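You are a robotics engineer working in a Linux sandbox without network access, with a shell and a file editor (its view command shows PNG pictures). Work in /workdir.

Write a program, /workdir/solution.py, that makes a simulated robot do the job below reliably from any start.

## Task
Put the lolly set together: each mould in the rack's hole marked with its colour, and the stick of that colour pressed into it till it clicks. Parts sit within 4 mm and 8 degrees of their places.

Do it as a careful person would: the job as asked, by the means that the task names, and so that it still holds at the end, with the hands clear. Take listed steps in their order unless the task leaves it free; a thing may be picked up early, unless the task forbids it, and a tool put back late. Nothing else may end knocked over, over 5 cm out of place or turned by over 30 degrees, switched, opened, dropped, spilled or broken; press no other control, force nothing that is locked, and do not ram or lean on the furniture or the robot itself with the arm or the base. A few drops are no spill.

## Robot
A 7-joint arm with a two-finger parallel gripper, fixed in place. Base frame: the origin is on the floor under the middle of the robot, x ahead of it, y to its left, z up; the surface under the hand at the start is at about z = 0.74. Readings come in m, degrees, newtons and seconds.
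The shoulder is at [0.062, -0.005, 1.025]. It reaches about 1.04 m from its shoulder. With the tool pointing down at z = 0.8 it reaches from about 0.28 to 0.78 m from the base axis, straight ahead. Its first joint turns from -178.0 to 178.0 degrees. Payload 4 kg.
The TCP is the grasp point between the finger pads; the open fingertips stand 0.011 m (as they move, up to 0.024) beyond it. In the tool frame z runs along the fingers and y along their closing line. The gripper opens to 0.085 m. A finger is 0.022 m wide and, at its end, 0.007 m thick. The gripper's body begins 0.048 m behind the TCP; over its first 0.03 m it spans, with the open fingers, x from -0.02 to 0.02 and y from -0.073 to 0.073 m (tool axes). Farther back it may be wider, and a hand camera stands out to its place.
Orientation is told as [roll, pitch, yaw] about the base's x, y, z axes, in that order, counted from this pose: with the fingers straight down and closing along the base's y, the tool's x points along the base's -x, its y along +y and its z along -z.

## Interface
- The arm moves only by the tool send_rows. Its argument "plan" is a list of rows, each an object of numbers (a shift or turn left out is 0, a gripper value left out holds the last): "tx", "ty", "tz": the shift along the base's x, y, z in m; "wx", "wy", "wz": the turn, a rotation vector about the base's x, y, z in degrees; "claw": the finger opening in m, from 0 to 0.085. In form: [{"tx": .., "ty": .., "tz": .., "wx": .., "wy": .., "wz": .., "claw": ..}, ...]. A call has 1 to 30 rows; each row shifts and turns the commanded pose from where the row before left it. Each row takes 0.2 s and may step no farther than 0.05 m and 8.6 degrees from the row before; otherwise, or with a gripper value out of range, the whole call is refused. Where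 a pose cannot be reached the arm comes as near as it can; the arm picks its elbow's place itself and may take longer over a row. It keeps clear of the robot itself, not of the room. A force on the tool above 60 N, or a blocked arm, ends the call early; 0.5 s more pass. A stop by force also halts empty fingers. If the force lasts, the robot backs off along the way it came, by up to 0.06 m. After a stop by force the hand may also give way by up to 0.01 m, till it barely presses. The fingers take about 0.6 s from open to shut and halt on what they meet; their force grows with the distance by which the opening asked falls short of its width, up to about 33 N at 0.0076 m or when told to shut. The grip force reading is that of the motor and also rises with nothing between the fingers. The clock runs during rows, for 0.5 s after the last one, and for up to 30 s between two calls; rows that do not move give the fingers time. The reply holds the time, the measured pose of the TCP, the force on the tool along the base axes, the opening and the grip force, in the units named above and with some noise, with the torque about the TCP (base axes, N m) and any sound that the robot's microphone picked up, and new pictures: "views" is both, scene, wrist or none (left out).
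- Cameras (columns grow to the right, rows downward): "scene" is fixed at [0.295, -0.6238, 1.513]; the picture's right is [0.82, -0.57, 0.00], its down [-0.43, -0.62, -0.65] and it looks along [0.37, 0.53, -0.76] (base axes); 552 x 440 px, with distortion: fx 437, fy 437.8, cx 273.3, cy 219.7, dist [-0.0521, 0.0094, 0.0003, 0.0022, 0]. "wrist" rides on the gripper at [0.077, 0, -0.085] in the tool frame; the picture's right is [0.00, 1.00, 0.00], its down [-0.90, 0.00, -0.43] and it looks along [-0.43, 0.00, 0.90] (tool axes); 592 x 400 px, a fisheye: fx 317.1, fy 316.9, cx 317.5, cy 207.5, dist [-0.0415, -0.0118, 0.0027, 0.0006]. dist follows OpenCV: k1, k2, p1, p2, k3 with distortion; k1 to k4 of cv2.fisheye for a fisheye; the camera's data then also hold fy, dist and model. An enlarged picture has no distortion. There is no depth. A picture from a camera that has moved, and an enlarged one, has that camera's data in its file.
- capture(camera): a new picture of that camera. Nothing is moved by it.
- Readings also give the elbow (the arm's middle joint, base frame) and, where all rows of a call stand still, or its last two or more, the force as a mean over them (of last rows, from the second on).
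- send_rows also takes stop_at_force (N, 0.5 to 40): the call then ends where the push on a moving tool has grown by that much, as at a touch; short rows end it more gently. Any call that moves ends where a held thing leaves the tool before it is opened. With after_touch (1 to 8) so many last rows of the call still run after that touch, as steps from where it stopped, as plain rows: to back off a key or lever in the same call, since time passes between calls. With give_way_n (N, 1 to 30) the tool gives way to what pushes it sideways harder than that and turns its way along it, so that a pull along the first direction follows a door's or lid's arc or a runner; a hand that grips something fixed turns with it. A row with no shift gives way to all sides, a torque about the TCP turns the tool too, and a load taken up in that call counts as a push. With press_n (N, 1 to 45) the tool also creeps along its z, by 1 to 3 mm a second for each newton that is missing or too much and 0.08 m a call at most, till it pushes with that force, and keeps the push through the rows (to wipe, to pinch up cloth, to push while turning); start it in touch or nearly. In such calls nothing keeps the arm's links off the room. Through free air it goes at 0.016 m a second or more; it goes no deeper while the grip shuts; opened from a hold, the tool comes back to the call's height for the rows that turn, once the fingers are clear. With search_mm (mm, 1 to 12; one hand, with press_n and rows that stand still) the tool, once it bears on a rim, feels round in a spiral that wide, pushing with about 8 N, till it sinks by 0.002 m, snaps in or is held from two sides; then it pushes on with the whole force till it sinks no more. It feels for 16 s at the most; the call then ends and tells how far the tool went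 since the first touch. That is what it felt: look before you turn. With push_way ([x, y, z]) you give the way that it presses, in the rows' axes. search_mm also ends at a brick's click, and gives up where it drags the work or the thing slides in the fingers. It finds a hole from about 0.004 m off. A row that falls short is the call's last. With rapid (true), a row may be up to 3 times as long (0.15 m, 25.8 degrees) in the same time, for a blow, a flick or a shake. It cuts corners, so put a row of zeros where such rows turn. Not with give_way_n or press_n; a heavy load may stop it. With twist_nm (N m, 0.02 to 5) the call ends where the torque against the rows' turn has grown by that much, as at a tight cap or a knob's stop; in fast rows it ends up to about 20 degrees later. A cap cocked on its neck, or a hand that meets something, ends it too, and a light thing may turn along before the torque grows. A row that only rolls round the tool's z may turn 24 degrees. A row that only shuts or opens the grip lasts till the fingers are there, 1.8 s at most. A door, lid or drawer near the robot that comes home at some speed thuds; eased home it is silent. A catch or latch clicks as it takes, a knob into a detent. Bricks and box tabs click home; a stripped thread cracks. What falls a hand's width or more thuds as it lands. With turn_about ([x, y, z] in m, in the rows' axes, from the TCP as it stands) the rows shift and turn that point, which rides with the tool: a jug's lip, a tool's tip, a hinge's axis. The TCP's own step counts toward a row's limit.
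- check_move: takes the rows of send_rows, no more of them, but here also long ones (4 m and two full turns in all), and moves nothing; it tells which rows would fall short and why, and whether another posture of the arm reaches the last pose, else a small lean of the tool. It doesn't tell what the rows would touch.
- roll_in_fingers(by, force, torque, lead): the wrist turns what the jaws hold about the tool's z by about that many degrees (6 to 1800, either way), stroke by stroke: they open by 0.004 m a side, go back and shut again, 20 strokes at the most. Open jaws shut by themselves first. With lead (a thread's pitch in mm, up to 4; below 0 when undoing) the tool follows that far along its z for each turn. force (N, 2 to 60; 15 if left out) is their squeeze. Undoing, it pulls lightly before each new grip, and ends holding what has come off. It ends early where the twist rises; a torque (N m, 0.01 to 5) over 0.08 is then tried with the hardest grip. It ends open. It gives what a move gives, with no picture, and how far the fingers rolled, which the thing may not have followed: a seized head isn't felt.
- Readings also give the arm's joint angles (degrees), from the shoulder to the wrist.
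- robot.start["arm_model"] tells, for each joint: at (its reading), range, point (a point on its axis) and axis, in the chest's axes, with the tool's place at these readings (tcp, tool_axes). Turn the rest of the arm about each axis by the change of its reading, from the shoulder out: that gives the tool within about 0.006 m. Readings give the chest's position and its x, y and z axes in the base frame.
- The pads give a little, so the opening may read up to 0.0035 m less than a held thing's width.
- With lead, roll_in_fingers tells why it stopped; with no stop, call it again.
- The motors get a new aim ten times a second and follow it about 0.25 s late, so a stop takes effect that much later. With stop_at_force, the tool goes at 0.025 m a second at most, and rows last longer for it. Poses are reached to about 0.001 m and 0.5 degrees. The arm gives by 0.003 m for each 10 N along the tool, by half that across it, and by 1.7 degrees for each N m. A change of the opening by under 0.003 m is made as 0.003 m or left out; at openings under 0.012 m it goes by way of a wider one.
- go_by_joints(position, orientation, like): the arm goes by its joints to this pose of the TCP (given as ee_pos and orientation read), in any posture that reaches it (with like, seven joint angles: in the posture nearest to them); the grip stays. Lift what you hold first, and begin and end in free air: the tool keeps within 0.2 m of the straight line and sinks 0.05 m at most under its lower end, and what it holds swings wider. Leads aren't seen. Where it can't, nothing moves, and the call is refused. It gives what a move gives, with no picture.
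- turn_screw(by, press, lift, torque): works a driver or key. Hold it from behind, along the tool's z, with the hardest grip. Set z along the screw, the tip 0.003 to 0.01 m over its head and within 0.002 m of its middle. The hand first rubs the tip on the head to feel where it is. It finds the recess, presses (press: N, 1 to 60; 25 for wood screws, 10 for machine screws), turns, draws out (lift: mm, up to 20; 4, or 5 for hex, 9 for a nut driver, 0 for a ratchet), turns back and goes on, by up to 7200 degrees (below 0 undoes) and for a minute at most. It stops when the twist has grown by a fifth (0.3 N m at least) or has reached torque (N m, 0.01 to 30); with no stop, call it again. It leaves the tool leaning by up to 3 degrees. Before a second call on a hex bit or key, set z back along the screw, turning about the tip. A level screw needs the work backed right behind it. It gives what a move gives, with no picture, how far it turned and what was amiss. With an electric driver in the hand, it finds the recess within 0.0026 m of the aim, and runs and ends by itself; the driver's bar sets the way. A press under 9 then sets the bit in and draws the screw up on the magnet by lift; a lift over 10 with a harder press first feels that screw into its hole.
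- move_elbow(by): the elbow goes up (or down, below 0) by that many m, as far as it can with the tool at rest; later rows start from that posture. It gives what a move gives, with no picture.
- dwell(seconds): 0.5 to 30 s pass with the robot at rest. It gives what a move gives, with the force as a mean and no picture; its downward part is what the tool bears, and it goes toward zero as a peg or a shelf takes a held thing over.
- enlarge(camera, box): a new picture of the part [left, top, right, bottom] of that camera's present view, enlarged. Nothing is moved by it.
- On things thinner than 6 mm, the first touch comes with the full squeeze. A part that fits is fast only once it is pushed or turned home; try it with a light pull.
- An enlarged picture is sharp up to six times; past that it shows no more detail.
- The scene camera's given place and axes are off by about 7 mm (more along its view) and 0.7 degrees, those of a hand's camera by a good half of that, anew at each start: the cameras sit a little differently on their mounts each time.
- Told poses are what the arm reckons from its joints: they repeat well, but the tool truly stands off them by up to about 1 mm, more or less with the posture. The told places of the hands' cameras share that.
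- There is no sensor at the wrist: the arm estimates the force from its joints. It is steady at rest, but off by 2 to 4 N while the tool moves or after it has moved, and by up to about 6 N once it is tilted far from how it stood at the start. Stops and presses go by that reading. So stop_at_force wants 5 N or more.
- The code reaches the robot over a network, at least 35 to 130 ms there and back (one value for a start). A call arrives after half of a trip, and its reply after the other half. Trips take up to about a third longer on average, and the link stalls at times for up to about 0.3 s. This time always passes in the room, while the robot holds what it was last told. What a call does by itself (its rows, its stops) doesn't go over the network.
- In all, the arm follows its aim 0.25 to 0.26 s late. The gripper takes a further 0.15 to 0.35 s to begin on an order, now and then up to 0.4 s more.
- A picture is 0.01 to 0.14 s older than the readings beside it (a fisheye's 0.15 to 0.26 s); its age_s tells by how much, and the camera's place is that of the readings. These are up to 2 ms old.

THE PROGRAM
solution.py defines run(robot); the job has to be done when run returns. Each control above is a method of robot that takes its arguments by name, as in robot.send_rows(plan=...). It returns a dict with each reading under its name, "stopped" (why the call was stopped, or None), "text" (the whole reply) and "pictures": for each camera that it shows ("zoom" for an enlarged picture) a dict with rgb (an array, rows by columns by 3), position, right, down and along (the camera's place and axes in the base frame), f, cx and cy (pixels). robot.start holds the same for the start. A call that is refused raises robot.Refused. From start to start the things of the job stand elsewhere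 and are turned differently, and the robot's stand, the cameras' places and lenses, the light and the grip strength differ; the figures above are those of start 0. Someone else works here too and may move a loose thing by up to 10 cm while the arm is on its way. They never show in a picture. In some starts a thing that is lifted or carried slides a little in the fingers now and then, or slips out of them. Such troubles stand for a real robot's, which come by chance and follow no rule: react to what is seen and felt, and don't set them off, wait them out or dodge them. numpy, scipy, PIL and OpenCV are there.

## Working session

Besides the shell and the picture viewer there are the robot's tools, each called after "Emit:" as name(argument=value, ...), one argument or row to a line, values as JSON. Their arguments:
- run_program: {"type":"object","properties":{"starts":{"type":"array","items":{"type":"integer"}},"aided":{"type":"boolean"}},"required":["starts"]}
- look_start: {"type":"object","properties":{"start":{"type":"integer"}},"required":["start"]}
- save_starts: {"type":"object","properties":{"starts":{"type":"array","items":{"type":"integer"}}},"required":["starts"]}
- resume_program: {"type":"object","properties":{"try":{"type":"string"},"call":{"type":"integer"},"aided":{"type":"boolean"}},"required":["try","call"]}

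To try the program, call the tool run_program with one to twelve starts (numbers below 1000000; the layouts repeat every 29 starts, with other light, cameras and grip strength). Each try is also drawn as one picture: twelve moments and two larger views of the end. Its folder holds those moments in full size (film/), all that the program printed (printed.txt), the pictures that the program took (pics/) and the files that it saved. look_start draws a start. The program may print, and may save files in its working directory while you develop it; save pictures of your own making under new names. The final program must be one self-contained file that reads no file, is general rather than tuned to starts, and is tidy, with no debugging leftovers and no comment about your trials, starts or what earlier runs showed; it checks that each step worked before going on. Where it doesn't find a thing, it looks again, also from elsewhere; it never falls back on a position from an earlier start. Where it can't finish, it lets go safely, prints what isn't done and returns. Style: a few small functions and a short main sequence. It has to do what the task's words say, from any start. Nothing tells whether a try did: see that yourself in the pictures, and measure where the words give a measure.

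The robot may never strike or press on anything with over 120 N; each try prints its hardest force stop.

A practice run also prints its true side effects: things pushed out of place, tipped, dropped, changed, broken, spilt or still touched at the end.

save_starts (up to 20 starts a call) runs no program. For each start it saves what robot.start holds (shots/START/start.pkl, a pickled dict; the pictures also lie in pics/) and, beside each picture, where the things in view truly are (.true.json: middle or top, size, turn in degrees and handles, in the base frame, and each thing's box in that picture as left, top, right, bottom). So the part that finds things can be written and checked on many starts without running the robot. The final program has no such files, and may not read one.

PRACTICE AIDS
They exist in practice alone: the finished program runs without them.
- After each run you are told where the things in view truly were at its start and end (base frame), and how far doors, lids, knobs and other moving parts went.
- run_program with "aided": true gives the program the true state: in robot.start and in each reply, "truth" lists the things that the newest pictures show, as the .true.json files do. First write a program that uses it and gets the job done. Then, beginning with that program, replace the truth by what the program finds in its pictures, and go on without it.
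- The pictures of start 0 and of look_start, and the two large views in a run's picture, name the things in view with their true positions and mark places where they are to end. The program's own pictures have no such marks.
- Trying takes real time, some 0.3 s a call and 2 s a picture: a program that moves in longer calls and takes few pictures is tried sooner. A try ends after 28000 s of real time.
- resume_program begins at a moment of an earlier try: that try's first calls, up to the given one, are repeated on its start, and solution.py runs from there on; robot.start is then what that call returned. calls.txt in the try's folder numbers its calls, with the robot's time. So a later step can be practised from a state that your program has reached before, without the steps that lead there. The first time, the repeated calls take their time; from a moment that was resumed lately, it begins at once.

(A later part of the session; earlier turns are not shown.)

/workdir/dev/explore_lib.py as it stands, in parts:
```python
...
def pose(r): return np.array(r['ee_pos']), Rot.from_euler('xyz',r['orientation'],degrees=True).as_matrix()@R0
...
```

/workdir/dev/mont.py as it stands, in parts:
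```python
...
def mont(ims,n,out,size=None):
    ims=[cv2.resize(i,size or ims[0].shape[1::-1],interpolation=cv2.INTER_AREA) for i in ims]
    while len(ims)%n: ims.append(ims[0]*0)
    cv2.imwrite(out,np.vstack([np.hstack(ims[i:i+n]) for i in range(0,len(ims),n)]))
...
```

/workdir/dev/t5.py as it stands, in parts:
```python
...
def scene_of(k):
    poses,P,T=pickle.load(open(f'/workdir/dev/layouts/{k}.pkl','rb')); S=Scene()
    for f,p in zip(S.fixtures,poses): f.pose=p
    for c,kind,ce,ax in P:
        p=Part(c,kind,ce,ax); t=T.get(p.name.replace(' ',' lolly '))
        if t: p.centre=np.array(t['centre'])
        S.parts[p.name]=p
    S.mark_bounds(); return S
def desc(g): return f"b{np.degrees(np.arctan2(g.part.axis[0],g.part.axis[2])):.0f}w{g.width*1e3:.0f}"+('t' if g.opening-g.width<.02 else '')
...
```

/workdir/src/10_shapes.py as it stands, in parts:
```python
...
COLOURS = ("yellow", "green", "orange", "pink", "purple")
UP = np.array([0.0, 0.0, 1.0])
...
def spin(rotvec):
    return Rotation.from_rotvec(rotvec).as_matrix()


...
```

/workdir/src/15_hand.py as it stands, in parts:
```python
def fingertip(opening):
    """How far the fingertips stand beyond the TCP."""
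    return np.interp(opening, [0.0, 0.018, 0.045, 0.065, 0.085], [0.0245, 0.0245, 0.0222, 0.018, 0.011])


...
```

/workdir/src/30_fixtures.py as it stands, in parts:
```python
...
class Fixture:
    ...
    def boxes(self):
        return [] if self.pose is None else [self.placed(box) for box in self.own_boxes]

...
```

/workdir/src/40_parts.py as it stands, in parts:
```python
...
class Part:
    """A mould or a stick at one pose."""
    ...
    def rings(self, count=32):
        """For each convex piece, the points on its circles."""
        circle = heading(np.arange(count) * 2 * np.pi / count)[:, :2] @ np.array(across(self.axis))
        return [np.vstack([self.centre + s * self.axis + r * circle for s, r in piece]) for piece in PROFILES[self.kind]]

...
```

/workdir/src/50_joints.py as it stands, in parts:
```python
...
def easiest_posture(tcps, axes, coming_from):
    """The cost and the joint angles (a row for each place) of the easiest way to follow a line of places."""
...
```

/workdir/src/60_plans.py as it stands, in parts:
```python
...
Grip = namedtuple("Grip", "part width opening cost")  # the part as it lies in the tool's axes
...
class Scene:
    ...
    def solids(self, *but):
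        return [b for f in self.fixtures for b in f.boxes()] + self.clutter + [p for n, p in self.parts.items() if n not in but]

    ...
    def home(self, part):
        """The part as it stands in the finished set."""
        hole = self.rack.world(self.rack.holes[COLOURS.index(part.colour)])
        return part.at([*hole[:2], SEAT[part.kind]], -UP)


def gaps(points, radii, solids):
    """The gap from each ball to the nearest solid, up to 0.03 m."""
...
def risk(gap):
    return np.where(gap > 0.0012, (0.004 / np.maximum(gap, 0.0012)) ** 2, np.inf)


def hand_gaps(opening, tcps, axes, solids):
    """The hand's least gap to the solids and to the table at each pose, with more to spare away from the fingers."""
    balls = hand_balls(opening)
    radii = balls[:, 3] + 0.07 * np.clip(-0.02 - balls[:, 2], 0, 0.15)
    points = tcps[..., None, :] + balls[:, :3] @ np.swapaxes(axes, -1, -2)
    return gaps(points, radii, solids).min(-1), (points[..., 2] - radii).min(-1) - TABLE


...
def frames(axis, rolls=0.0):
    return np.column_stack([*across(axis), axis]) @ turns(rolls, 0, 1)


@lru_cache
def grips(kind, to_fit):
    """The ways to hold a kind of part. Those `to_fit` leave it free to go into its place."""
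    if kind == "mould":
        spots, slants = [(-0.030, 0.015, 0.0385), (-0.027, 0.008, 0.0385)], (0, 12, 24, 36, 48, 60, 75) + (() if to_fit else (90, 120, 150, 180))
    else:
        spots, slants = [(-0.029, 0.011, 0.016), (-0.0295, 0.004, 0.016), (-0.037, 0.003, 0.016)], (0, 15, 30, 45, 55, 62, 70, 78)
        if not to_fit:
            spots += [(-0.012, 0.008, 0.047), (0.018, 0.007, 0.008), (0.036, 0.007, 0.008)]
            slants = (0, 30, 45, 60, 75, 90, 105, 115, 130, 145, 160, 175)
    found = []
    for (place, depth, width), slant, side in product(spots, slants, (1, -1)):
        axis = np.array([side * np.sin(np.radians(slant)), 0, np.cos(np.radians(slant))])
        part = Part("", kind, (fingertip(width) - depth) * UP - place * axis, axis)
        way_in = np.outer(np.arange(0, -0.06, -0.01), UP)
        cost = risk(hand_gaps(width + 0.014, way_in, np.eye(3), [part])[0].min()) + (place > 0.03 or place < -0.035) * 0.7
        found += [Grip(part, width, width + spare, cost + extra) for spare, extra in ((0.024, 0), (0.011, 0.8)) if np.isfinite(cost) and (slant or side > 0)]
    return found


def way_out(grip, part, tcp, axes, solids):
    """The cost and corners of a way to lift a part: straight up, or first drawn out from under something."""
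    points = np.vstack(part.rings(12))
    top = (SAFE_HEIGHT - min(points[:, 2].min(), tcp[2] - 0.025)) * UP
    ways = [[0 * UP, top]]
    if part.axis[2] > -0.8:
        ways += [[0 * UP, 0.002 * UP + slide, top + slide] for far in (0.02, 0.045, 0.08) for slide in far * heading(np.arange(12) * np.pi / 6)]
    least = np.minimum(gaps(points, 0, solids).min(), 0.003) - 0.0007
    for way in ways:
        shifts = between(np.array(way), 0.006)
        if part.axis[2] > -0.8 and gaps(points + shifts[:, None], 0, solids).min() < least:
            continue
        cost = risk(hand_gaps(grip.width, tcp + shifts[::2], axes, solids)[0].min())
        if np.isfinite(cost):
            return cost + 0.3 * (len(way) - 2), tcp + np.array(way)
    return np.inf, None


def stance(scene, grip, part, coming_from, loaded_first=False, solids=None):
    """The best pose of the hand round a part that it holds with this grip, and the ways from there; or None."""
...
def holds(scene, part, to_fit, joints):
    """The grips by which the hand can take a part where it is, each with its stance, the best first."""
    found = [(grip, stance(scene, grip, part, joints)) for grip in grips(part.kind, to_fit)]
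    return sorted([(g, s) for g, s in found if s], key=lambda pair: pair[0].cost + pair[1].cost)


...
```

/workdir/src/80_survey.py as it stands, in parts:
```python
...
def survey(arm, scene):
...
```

```bash
cd /workdir; cat dev/exp2.py dev/t5.py dev/t3.py dev/vv.py dev/load.py dev/truth.py dev/data.py dev/mont.py
```

```text
def sight(arm, scene, part):
    view = arm.view()
    twin = scene.parts.get(f"{part.colour} {'stick' if part.kind == 'mould' else 'mould'}")
    windows = windows_on([view], part.centre, part.colour, scene.fixtures, twin)
    seen = settle(part, windows) if windows else part
    log('sight',part.name,(seen.centre-part.centre)*1e3,seen.axis,agreement(seen,windows)); scene.parts[part.name]=seen
    return seen
def take(arm,scene,grip,hold,part):
    arm.claw(grip.opening); arm.travel(hold.joints[0])
    seen=sight(arm,scene,part); hold=follow(hold,part,seen); arm.glide(hold.empty[-2:0:-1],hold.axes)
    part=sight(arm,scene,seen); hold=follow(hold,seen,part)
    arm.glide([hold.tcp],hold.axes,0.005,stop_at_force=10); arm.claw(0.0)
    arm.held=part.at(grip.part.centre,grip.part.axis); del scene.parts[part.name]
    arm.glide(hold.loaded[1:],hold.axes)
def inhand(arm,scene,v):
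    h=arm.held; p=h.moved(arm.tcp,arm.axes); twin = scene.parts.get(f"{h.colour} {'stick' if h.kind == 'mould' else 'mould'}"); W=windows_on([v],p.centre,p.colour,scene.fixtures,twin)
    q=refine(p,W,[.005,.0007,.005],[2,12,2],arm.axes); arm.held=q.moved(-arm.tcp@arm.axes,arm.axes.T)
    log('inhand',h.centre*1e3,arm.held.centre*1e3,h.axis,arm.held.axis,agreement(q,W),'world',q.centre,q.axis); return q
def move(arm,scene,name,fit):
    part=scene.parts[name]; m=plan_move(scene,holds(scene,part,fit,arm.joints),[(0,scene.home(part))] if fit else beds(scene,part,arm.joints))
    if not m: return False
    c,g,hold,goal=m; log('PICK',name,fit,c,g.part.axis,g.width,g.opening)
    take(arm,scene,g,hold,part)
    put=stance(scene,g,goal,arm.joints,True); arm.travel(put.joints[0]); v=arm.view(); inhand(arm,scene,v)
    if fit: log('rack',fit_fixtures([scene.rack],[v],(0.004,0.001)),scene.rack.pose); goal=scene.home(goal)
    put=stance(scene,g._replace(part=arm.held),goal,arm.joints,True); log('goal tcp',put.tcp,goal.centre)
    arm.glide([put.loaded[-1]],put.axes)
    if not fit:
        arm.glide([put.tcp+0.02*UP],put.axes); arm.glide([put.tcp+0.0005*UP],put.axes,0.003,stop_at_force=8)
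    elif 'mould' in name:
        arm.glide([put.tcp+0.05*UP],put.axes); arm.glide([put.tcp-0.003*UP],put.axes,0.003,stop_at_force=8)
    else:
        arm.glide([put.tcp+0.015*UP],put.axes); inhand(arm,scene,arm.view()); arm.glide([put.tcp-0.004*UP],put.axes,0.001,stop_at_force=7); inhand(arm,scene,arm.view())
        arm.send([{'tz':0.}]*10,press_n=30,push_way=[0,0,-1],search_mm=4); inhand(arm,scene,arm.view())
    arm.claw(g.opening); arm.held=None; scene.parts[name]=goal
    arm.glide(put.empty[1:],put.axes); sight(arm,scene,goal); return True
def run(robot):
    scene=Scene(); arm=Arm(robot,scene); survey(arm,scene)
    for name in ('pink mould','pink stick','orange mould','orange stick'):
        if not move(arm,scene,name,True): move(arm,scene,name,False); move(arm,scene,name,True)
from load import *
def scene_of(k):
    poses,P,T=pickle.load(open(f'/workdir/dev/layouts/{k}.pkl','rb')); S=Scene()
    for f,p in zip(S.fixtures,poses): f.pose=p
    for c,kind,ce,ax in P:
        p=Part(c,kind,ce,ax); t=T.get(p.name.replace(' ',' lolly '))
        if t: p.centre=np.array(t['centre'])
        S.parts[p.name]=p
    S.mark_bounds(); return S
def desc(g): return f"b{np.degrees(np.arctan2(g.part.axis[0],g.part.axis[2])):.0f}w{g.width*1e3:.0f}"+('t' if g.opening-g.width<.02 else '')
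def one(k):
    S=scene_of(k); q=np.array([0,15,0,85,0,80,0.]); out=[]; t0=time.time()
    for kind in ('mould','stick'):
        todo=[p.name for p in S.parts.values() if p.kind==kind]
        for it in range(12):
            if not todo: break
            best=None
            for n in todo:
                p=S.parts[n]; m=plan_move(S,holds(S,p,True,q),[(0,S.home(p))])
                if m and (best is None or m[0]<best[0]): best=m
                if m and m[0]<6: break
            tag=''
            if best is None or best[0]>9:
                for n in todo:
                    p=S.parts[n]; m=plan_move(S,holds(S,p,False,q),beds(S,p,q))
                    if m and (best is None or m[0]+2<best[0]): best=(m[0]+2,*m[1:]); tag='RE-'
                    if m and m[0]<8: break
            if best is None: out.append(f'STUCK {todo}'); break
            c,g,take,goal=best; r1=route(S,q,take.joints[0],g.opening); del S.parts[goal.name]
            put=stance(S,g,goal,take.joints[-1],True); r2=route(S,take.joints[-1],put.joints[0],g.width,g.part); q=put.joints[-1]; S.parts[goal.name]=goal
            if not tag: todo.remove(goal.name)
            if kind=='stick' or c>4 or r1 is None or r2 is None: out.append(f"{tag}{goal.name[:2]}{kind[0]} {desc(g)} {c:.1f}"+('S' if len(take.loaded)>2 else '')+(' NOROUTE1' if r1 is None else '')+(' NOROUTE2' if r2 is None else ''))
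    return f'{k} {time.time()-t0:.0f}s '+'; '.join(out)
if __name__=='__main__':
    from multiprocessing import Pool
    for l in Pool(2).imap(one,[int(a) for a in sys.argv[1:]] or range(29)): print(l,flush=True)
from load import *
import os
def fixtures(k,zoom=False):
    d=survey(k); T=d['truth']; cam,V=survey_views(d,True); rack,dr,lf=make_rack(),make_drainer(),make_leaflet()
    W=[v for v in V if v.fisheye]; f=f'/tmp/fx{k}.pkl'
    if os.path.exists(f): rack.pose,dr.pose,cam.mount=pickle.load(open(f,'rb'))
    else:
        rack.pose,s1=find_by_marks(rack,W); fit_fixtures([rack],W,cam)
        dr.pose,s2=find_by_edges(dr,W,rack.pose[:2]*0.85); fit_fixtures([rack,dr],V,cam,(0.008,0.004,0.002,0.001))
        pickle.dump((rack.pose,dr.pose,cam.mount),open(f,'wb'))
    t=T['leaflet']; lf.pose=np.r_[t['centre'][:2],np.radians(t['yaw'])]
    if heading(lf.pose[2]+np.pi/2)[:2]@lf.pose[:2]<0: lf.pose[2]+=np.pi
    return d,cam,V if zoom else W,[rack,dr,lf]
def one(k):
    d,cam,V,F=fixtures(k); T=d['truth']; t0=time.time(); out=[]; E=[]; P=[]
    for c in COLOURS:
        ps=find_parts(c,V,F,['mould','stick'])
        if len(ps)<2: out.append(f'MISSING {c}')
        for p in ps:
            t=T.get(f'{c} lolly {p.kind}'); P.append((c,p.kind,p.centre,p.axis))
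            if t is None: out.append(f'notruth {p.name} {p.centre}'); continue
            e=(p.centre-t['centre'])*1e3; ti=np.degrees(np.arccos(-p.axis[2]))-t['tilt']; E.append(np.r_[e,ti,p.match,p.kind=='stick'])
            if np.abs(e).max()>2.5 or abs(ti)>4 or p.match[0]<0.7: out.append(f'{p.name} {e.round(1)} {ti:.0f} ({t["tilt"]}) {np.round(p.match,2)}')
    pickle.dump(([f.pose for f in F],P,T),open(f'/workdir/dev/layouts/{k}.pkl','wb'))
    return f'{k} {time.time()-t0:.0f}s '+'; '.join(out),E
if __name__=='__main__':
    from multiprocessing import Pool
    cv2.setNumThreads(1); A=[]
    for l,E in Pool(2).imap(one,[int(a) for a in sys.argv[1:]] or range(29)): print(l); A+=E
    A=np.array(A)
    for s in (0,1): B=A[A[:,-1]==s]; print(np.median(B,0),np.median(np.abs(B-np.median(B,0)),0)*1.48)
"""vv.py RUNDIR n n n ... : montage of kept views with overlays"""
from load import *
def loadview(run,n):
    d=pickle.load(open(f'{run}/view{n:03}.pkl','rb')); cam=Camera.__new__(Camera); cam.mount,cam.cast=d['mount'],d['cast']
    b=hand_balls(round(d['width'],3)); v=View(d['pic'],cam,np.c_[d['tcp']+b[:,:3]@d['axes'].T,b[:,3]]); S=Scene()
    for f,p in zip(S.fixtures,d['poses']): f.pose=p
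    for p in d['parts']: p=Part(*p); S.parts[p.name]=p
    held=Part(*d['held']).moved(d['tcp'],d['axes']) if d['held'] else None
    return d,v,S,held
if __name__=='__main__':
    run=glob.glob('runs/'+sys.argv[1]+'*')[0]; ims=[]
    for n in map(int,sys.argv[2:]):
        d,v,S,held=loadview(run,n); im=v.picture['rgb'][...,::-1].copy()
        cs,_=cv2.findContours((v.open>0).astype(np.uint8),cv2.RETR_LIST,cv2.CHAIN_APPROX_NONE); cv2.drawContours(im,cs,-1,(255,128,0),1)
        P=[f.world(f.edges[:,:3]) for f in S.fixtures if f.pose is not None]
        for u in v.project(np.vstack(P)) if P else []: cv2.circle(im,(int(round(u[0])),int(round(u[1]))),0,(0,0,255),-1)
        for p in list(S.parts.values())+([held] if held else []):
            for r in p.rings(): cv2.polylines(im,[cv2.convexHull(np.round(v.project(r)).astype(np.int32))],True,(255,255,255),1)
        cv2.putText(im,str(n),(3,15),0,.5,(0,255,255)); ims.append(im)
    mont(ims,min(3,len(ims)),'dev/a.png')
import sys,glob,time; sys.path.insert(0,'/workdir/dev')
from data import *; from mont import mont
for f in sorted(glob.glob('/workdir/src/*.py')): exec(compile(open(f).read(),f,'exec'))
np.set_printoptions(precision=2,suppress=True,linewidth=200)
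def reading_pose(r): return np.array(r['ee_pos']), Rotation.from_euler('xyz',r['orientation'],degrees=True).as_matrix()@np.diag([-1.,1,-1])
def survey_views(d,zoom=False):
    cam=Camera(d['start']['pictures']['wrist']); V=[]
    for v in d['views']:
        p,R=reading_pose(v['reading']); b=hand_balls(0.085); b=np.c_[p+b[:,:3]@R.T,b[:,3]]
        V.append(View(v['pic'],cam,b))
        if zoom and 'zoom' in v: V.append(View(v['zoom'],cam,b))
    return cam,V
import json,pickle
def truth(s):
    T={}
    for c in ['scene','wrist']:
        for t in json.load(open(f'/workdir/shots/{s}/pics/000_{c}.true.json'))['things']: T.setdefault(t['name'],t)
    return T
def start(s): return pickle.load(open(f'/workdir/shots/{s}/start.pkl','rb'))
import glob,pickle,numpy as np
def survey(k): return pickle.load(open(glob.glob(f'/workdir/runs/0*_start{58+k}/survey.pkl')[0],'rb'))
import sys,cv2,numpy as np,pickle
def mont(ims,n,out,size=None):
    ims=[cv2.resize(i,size or ims[0].shape[1::-1],interpolation=cv2.INTER_AREA) for i in ims]
    while len(ims)%n: ims.append(ims[0]*0)
    cv2.imwrite(out,np.vstack([np.hstack(ims[i:i+n]) for i in range(0,len(ims),n)]))
if __name__=='__main__':
    mont([cv2.imread(f) for f in sys.argv[3:]],int(sys.argv[2]),sys.argv[1])
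```

View /workdir/start0/pics/000_scene.png

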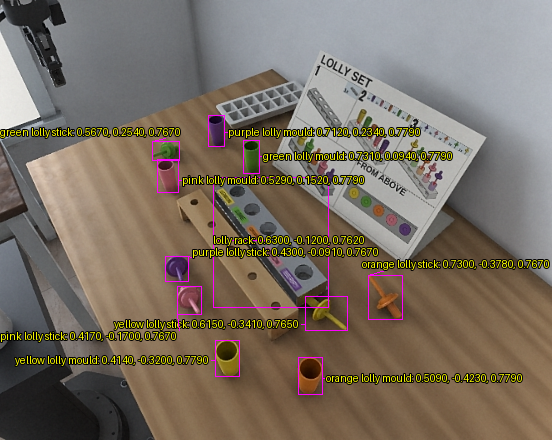

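```bash
cd /workdir; cat > dev/map.py <<'EOF'
from t5 import *
def draw_map(S,label='',sc=700,x0=0.15,y1=0.62,W=760,H=560):
    im=np.full((H,W,3),235,np.uint8); f=lambda p:np.round(np.stack([(y1-p[...,1])*sc*0.85,H-(p[...,0]-x0)*sc*0.85],-1)).astype(np.int32)
    for b in [b for F in S.fixtures for b in F.boxes()]+S.clutter:
        c=np.array([b.middle+b.axes@(b.half*s) for s in product((-1,1),repeat=3)]); cv2.polylines(im,[cv2.convexHull(f(c))],True,(60,60,60),1)
    col=dict(yellow=(0,200,220),green=(0,160,0),orange=(0,110,255),pink=(180,130,255),purple=(160,0,130))
    for p in S.parts.values():
        for r in p.rings(): cv2.fillConvexPoly(im,cv2.convexHull(f(r)),col[p.colour])
    cv2.putText(im,label,(5,20),0,.7,(0,0,0),2); return im
if __name__=='__main__':
    mont([draw_map(scene_of(int(k)),k) for k in sys.argv[1:]],min(3,len(sys.argv)-1),'dev/a.png')
EOF
python3 dev/map.py 3 6 20 21 27 5
```

```text
(no output)
```

View /workdir/dev/a.png

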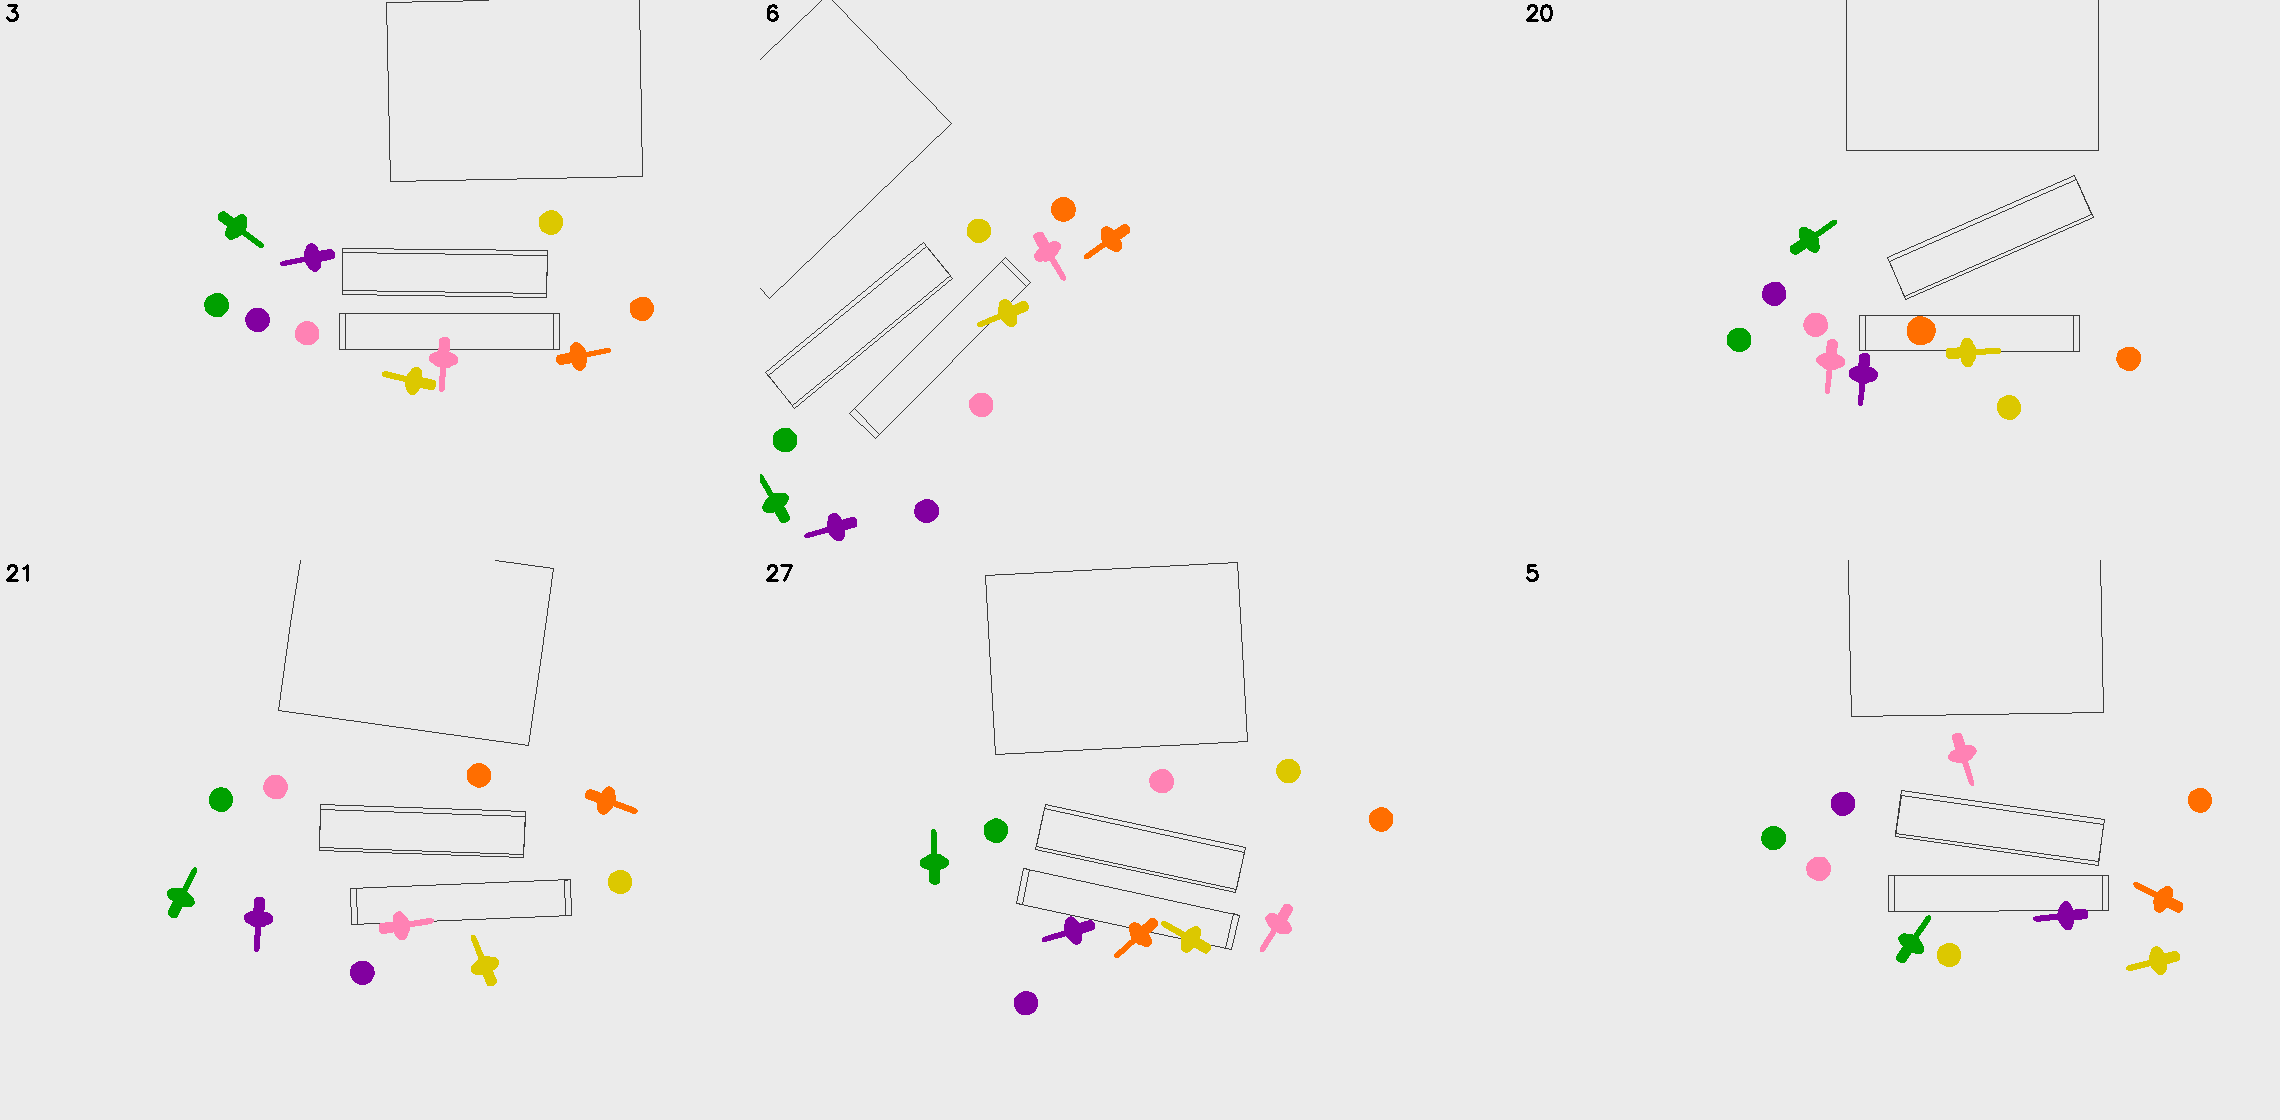

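```bash
cd /workdir; python3 - <<'EOF'
import re
s=open('src/60_plans.py').read()
a=s.index('@lru_cache\ndef grips'); b=s.index('def way_out')
new='''@lru_cache
def grips(kind, to_fit):
    """The ways to hold a kind of part. Those `to_fit` leave it free to go into its place."""
    if kind == "mould":
        spots, slants = [(-0.030, 0.015, 0.0385), (-0.027, 0.008, 0.0385)], (0, 12, 24, 36, 48, 60, 75) + (() if to_fit else (90, 120, 150, 180))
    else:
        spots, slants = [(-0.029, 0.011, 0.016), (-0.0295, 0.004, 0.016), (-0.037, 0.003, 0.016)], (0, 15, 30, 45, 55, 62, 70, 78)
        if not to_fit:
            spots += [(-0.012, 0.008, 0.047), (0.018, 0.007, 0.008), (0.036, 0.007, 0.008)]
            slants = (0, 30, 45, 60, 75, 90, 105, 115, 130, 145, 160, 175)
    ways = []
    for (place, depth, width), slant in product(spots, np.radians(sorted({s * side for s in slants for side in (1, -1)}))):
        axis = np.array([np.sin(slant), 0, np.cos(slant)])
        ways.append((Part("", kind, (fingertip(width) - depth) * UP - place * axis, axis), width, 0.7 * (abs(place) > 0.035)))
    if kind == "stick" and not to_fit:  # the flange, pinched by its faces
        for (x, z), side in product([(0, 0.0105), (0.0215, -0.008), (-0.0215, -0.008), (0.016, 0.0095), (-0.016, 0.0095)], (1, -1)):
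            ways.append((Part("", kind, [x, 0.0086 * side, fingertip(0.01) + z], [0, side, 0]), 0.0102, 1.0))
    found = []
    for part, width, extra in ways:
        cost = extra + risk(hand_gaps(width + 0.014, np.outer(np.arange(0, -0.06, -0.01), UP), np.eye(3), [part])[0].min())
        found += [Grip(part, width, width + spare, cost + tight) for spare, tight in ((0.024, 0), (0.011, 0.8)) if np.isfinite(cost)]
    return found


'''
open('src/60_plans.py','w').write(s[:a]+new+s[b:])
EOF
cat > dev/t6.py <<'EOF'
from t5 import *
q=np.array([0,15,0,85,0,80,0.])
for k,c in ((6,'yellow'),(20,'yellow'),(21,'pink'),(27,'yellow')):
    S=scene_of(k)
    for p in list(S.parts.values()):
        if p.kind=='mould' or p.colour!=c: S.parts[p.name]=S.home(p)
    p=S.parts[c+' stick']; d=S.drainer; loc=spin(-d.pose[2]*UP)@(p.centre-[*d.pose[:2],0])
    H=holds(S,p,False,q); print(k,loc*1e3,spin(-d.pose[2]*UP)@p.axis,[(desc(g),(g.part.centre*1e3).round(),round(float(g.cost),1),round(float(s.cost),1)) for g,s in H[:4]])
S=scene_of(3)
for p in list(S.parts.values()):
    if p.kind=='mould': S.parts[p.name]=S.home(p)
for c in COLOURS:
    h=S.home(S.parts[c+' stick']); print(c,[(desc(g),round(float(g.cost),1),round(float(s.cost),1)) for g in grips('stick',True) if g.part.axis[2]<.6 and g.opening>.035 and (s:=stance(S,g,h,q,True))])
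for k in range(29):
    S=scene_of(k); o=[(p.name,p.centre,p.axis) for p in S.parts.values() if abs(p.centre[2]-(0.779 if p.kind=='mould' else 0.767))>.003]
    if o: print(k,o)
EOF
python3 dev/t6.py; python3 dev/t5.py 3
```

```text
6 [-111.77   35.15  767.  ] [ 0.82 -0.35  0.46] [('b0w10', array([16., -9., 34.]), 2.8, 0.9), ('b0w10', array([-16.,   9.,  34.]), 2.8, 1.1), ('b0w10t', array([16., -9., 34.]), 3.6, 0.8), ('b0w10t', array([-16.,   9.,  34.]), 3.6, 1.1)]
20 [ -7.24  32.09 767.  ] [-0.9  -0.04  0.43] [('b0w10', array([16.,  9., 34.]), 2.8, 2.3), ('b0w10', array([-16.,  -9.,  34.]), 2.8, 2.4), ('b0w10t', array([16.,  9., 34.]), 3.6, 2.3), ('b0w10t', array([-16.,  -9.,  34.]), 3.6, 2.4)]
21 [ 92.67  34.32 767.  ] [-0.89 -0.1   0.44] [('b0w10', array([16.,  9., 34.]), 2.8, 1.8), ('b0w10', array([-16.,  -9.,  34.]), 2.8, 2.1), ('b0w10', array([22.,  9., 16.]), 3.8, 1.5), ('b0w10t', array([16.,  9., 34.]), 3.6, 1.9)]
27 [-104.3    23.62  767.  ] [ 0.86 -0.28  0.42] []
yellow [('b-78w16', 2.6, 2.4), ('b-70w16', 6.7, 2.6), ('b70w16', 6.7, 2.4), ('b78w16', 2.6, 2.1), ('b-78w16', 0.8, 2.0), ('b-70w16', 0.8, 1.8), ('b-62w16', 0.7, 1.6), ('b-55w16', 0.6, 1.4), ('b55w16', 0.6, 1.2), ('b62w16', 0.7, 1.3), ('b70w16', 0.8, 1.5), ('b78w16', 0.8, 1.7), ('b-78w16', 1.0, 1.5), ('b-70w16', 1.0, 1.4), ('b-62w16', 1.0, 1.2), ('b-55w16', 1.0, 1.1), ('b55w16', 1.0, 0.8), ('b62w16', 1.0, 0.9), ('b70w16', 1.0, 1.1), ('b78w16', 1.0, 1.3)]
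green [('b-78w16', 2.6, 2.4), ('b-70w16', 6.7, 2.6), ('b70w16', 6.7, 2.7), ('b-78w16', 0.8, 2.0), ('b-70w16', 0.8, 1.8), ('b-62w16', 0.7, 1.6), ('b-55w16', 0.6, 1.4), ('b55w16', 0.6, 1.1), ('b62w16', 0.7, 1.3), ('b70w16', 0.8, 1.5), ('b-78w16', 1.0, 1.6), ('b-70w16', 1.0, 1.4), ('b-62w16', 1.0, 1.2), ('b-55w16', 1.0, 1.0), ('b55w16', 1.0, 0.8), ('b62w16', 1.0, 0.9), ('b70w16', 1.0, 1.1)]
orange [('b-70w16', 6.7, 2.6), ('b-70w16', 0.8, 1.8), ('b-62w16', 0.7, 1.6), ('b-55w16', 0.6, 1.4), ('b55w16', 0.6, 1.2), ('b-78w16', 1.0, 3.1), ('b-70w16', 1.0, 1.4), ('b-62w16', 1.0, 1.2), ('b-55w16', 1.0, 1.0), ('b55w16', 1.0, 0.8), ('b62w16', 1.0, 2.9)]
pink [('b-70w16', 6.7, 2.6), ('b-70w16', 0.8, 1.8), ('b-62w16', 0.7, 1.6), ('b-55w16', 0.6, 1.4), ('b55w16', 0.6, 1.2), ('b-78w16', 1.0, 3.4), ('b-70w16', 1.0, 1.3), ('b-62w16', 1.0, 1.2), ('b-55w16', 1.0, 1.0), ('b55w16', 1.0, 0.8), ('b62w16', 1.0, 2.2)]
purple [('b-78w16', 2.6, 18.2), ('b-70w16', 6.7, 2.6), ('b70w16', 6.7, 2.4), ('b-78w16', 0.8, 2.2), ('b-70w16', 0.8, 1.8), ('b-62w16', 0.7, 1.5), ('b-55w16', 0.6, 1.4), ('b55w16', 0.6, 1.2), ('b62w16', 0.7, 1.3), ('b70w16', 0.8, 1.7), ('b-78w16', 1.0, 1.6), ('b-70w16', 1.0, 1.3), ('b-62w16', 1.0, 1.2), ('b-55w16', 1.0, 1.0), ('b55w16', 1.0, 0.8), ('b62w16', 1.0, 1.0), ('b70w16', 1.0, 1.2)]
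1 [('orange stick', array([ 0.52, -0.1 ,  0.8 ]), array([ 0.  ,  0.06, -1.  ]))]
8 [('pink stick', array([0.59, 0.08, 0.8 ]), array([-0.03,  0.04, -1.  ]))]
15 [('purple stick', array([0.45, 0.1 , 0.76]), array([-0.97,  0.24,  0.05]))]
17 [('pink stick', array([0.37, 0.41, 0.76]), array([-0.98, -0.12,  0.12]))]
20 [('orange stick', array([ 0.54, -0.05,  0.8 ]), array([-0.01,  0.02, -1.  ]))]
3 40s RE-yes b-105w8 5.2; yes b78w16 3.9; RE-grs b-115w8 4.6; grs b-70w16 3.6; RE-ors b-115w8 5.2; RE-ors b-115w8 4.4; RE-ors b-115w8 4.4; RE-ors b-115w8 4.4; RE-ors b-115w8 4.4; RE-ors b-115w8 4.4; RE-ors b-115w8 4.4; RE-ors b-115w8 4.4
```

```bash
cd /workdir; cat > dev/t6.py <<'EOF'
from t5 import *
q=np.array([0,15,0,85,0,80,0.])
for k,c in ((27,'yellow'),):
    S=scene_of(k); poses,P,T=pickle.load(open(f'/workdir/dev/layouts/{k}.pkl','rb')); print([p for p in P if p[0]==c], T[c+' lolly stick'])
    for p in list(S.parts.values()):
        if p.kind=='mould' or p.colour!=c: S.parts[p.name]=S.home(p)
    p=S.parts[c+' stick']; solids=S.solids(p.name); R=[]
    for g in grips('stick',False):
        axes = frames(p.axis, np.radians(np.arange(0, 360, 7.5))) @ frames(g.part.axis).T
        tcps = p.centre - axes @ g.part.centre
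        gap,fl=hand_gaps(g.opening,tcps,axes,solids); fl=hand_gaps(g.width,tcps,axes,[])[1]
        m=np.minimum(gap,fl); i=m.argmax(); R.append((m[i],desc(g),(g.part.centre*1e3).round(),gap[i]*1e3,fl[i]*1e3,axes[i][:,2],easiest_posture([tcps[i]],axes[i],q)[0],way_out(g,p,tcps[i],axes[i],solids)[0] if m[i]>0 else 0))
    for r in sorted(R,key=lambda r:-r[0])[:12]: print(*r[1:])
    print(gaps(np.vstack(p.rings()),0,solids).min())
d=survey(27); mont([v['pic']['rgb'][...,::-1] for v in d['views']],3,'dev/a.png')
EOF
python3 dev/t6.py
```

```text
[('yellow', 'mould', array([ 0.74, -0.27,  0.78]), array([-0.,  0., -1.])), ('yellow', 'stick', array([ 0.46, -0.09,  0.77]), array([0.45, 0.78, 0.42]))] {'name': 'yellow lolly stick', 'centre': [0.46, -0.094, 0.767], 'size': [0.047, 0.047, 0.098], 'yaw': 14.0, 'tilt': 115, 'foot_top_z': [0.716, 0.818]}
b0w10t [16. -9. 34.] 11.903629048738447 13.433820233526127 [ 0.62  0.07 -0.78] inf 0.37722798672324614
b0w10t [-16.   9.  34.] 11.903629048738447 13.433820233526127 [ 0.62  0.07 -0.78] inf 0.37722798672324614
b0w10 [16. -9. 34.] 11.3039071706591 10.150344357198748 [ 0.7  -0.01 -0.72] inf 0.3531981149959989
b0w10 [-16.   9.  34.] 11.3039071706591 10.150344357198748 [ 0.7  -0.01 -0.72] inf 0.3531981149959989
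b0w10t [ 0. -9. 35.] 8.31220384507574 14.335934030159091 [ 0.86 -0.25 -0.45] inf 0.4309496281892081
b0w10 [ 0. -9. 35.] 7.917766445651706 6.006316675780998 [ 0.88 -0.32 -0.35] inf 0.38724981621291543
b0w10t [ 0.  9. 35.] 5.803523135677631 11.215034700479464 [ 0.82 -0.17 -0.55] inf 0.5170171201776167
b0w10t [22. -9. 16.] 4.972254302881038 3.5965761859257928 [ 0.43  0.23 -0.87] 1.7688800586323883 0.6882706036800013
b0w10t [-22.   9.  16.] 4.972254302881038 3.5965761859257928 [ 0.43  0.23 -0.87] 1.7738115166408441 0.6882706036800013
b0w10 [22. -9. 16.] 3.5590808946601533 3.5965761859257928 [ 0.43  0.23 -0.87] 1.7688800586323883 0.6882706036800013
b0w10 [-22.   9.  16.] 3.5590808946601533 3.5965761859257928 [ 0.43  0.23 -0.87] 1.7738115166408441 0.6882706036800013
b0w10 [ 0.  9. 35.] 2.662995088061032 11.215034700479464 [ 0.82 -0.17 -0.55] inf 0.5170171201776167
0.006264131818187416Traceback (most recent call last):
  File "/workdir/dev/t6.py", line 15, in <module>
    d=survey(27); mont([v['pic']['rgb'][...,::-1] for v in d['views']],3,'dev/a.png')
TypeError: survey() missing 1 required positional argument: 'scene'
```

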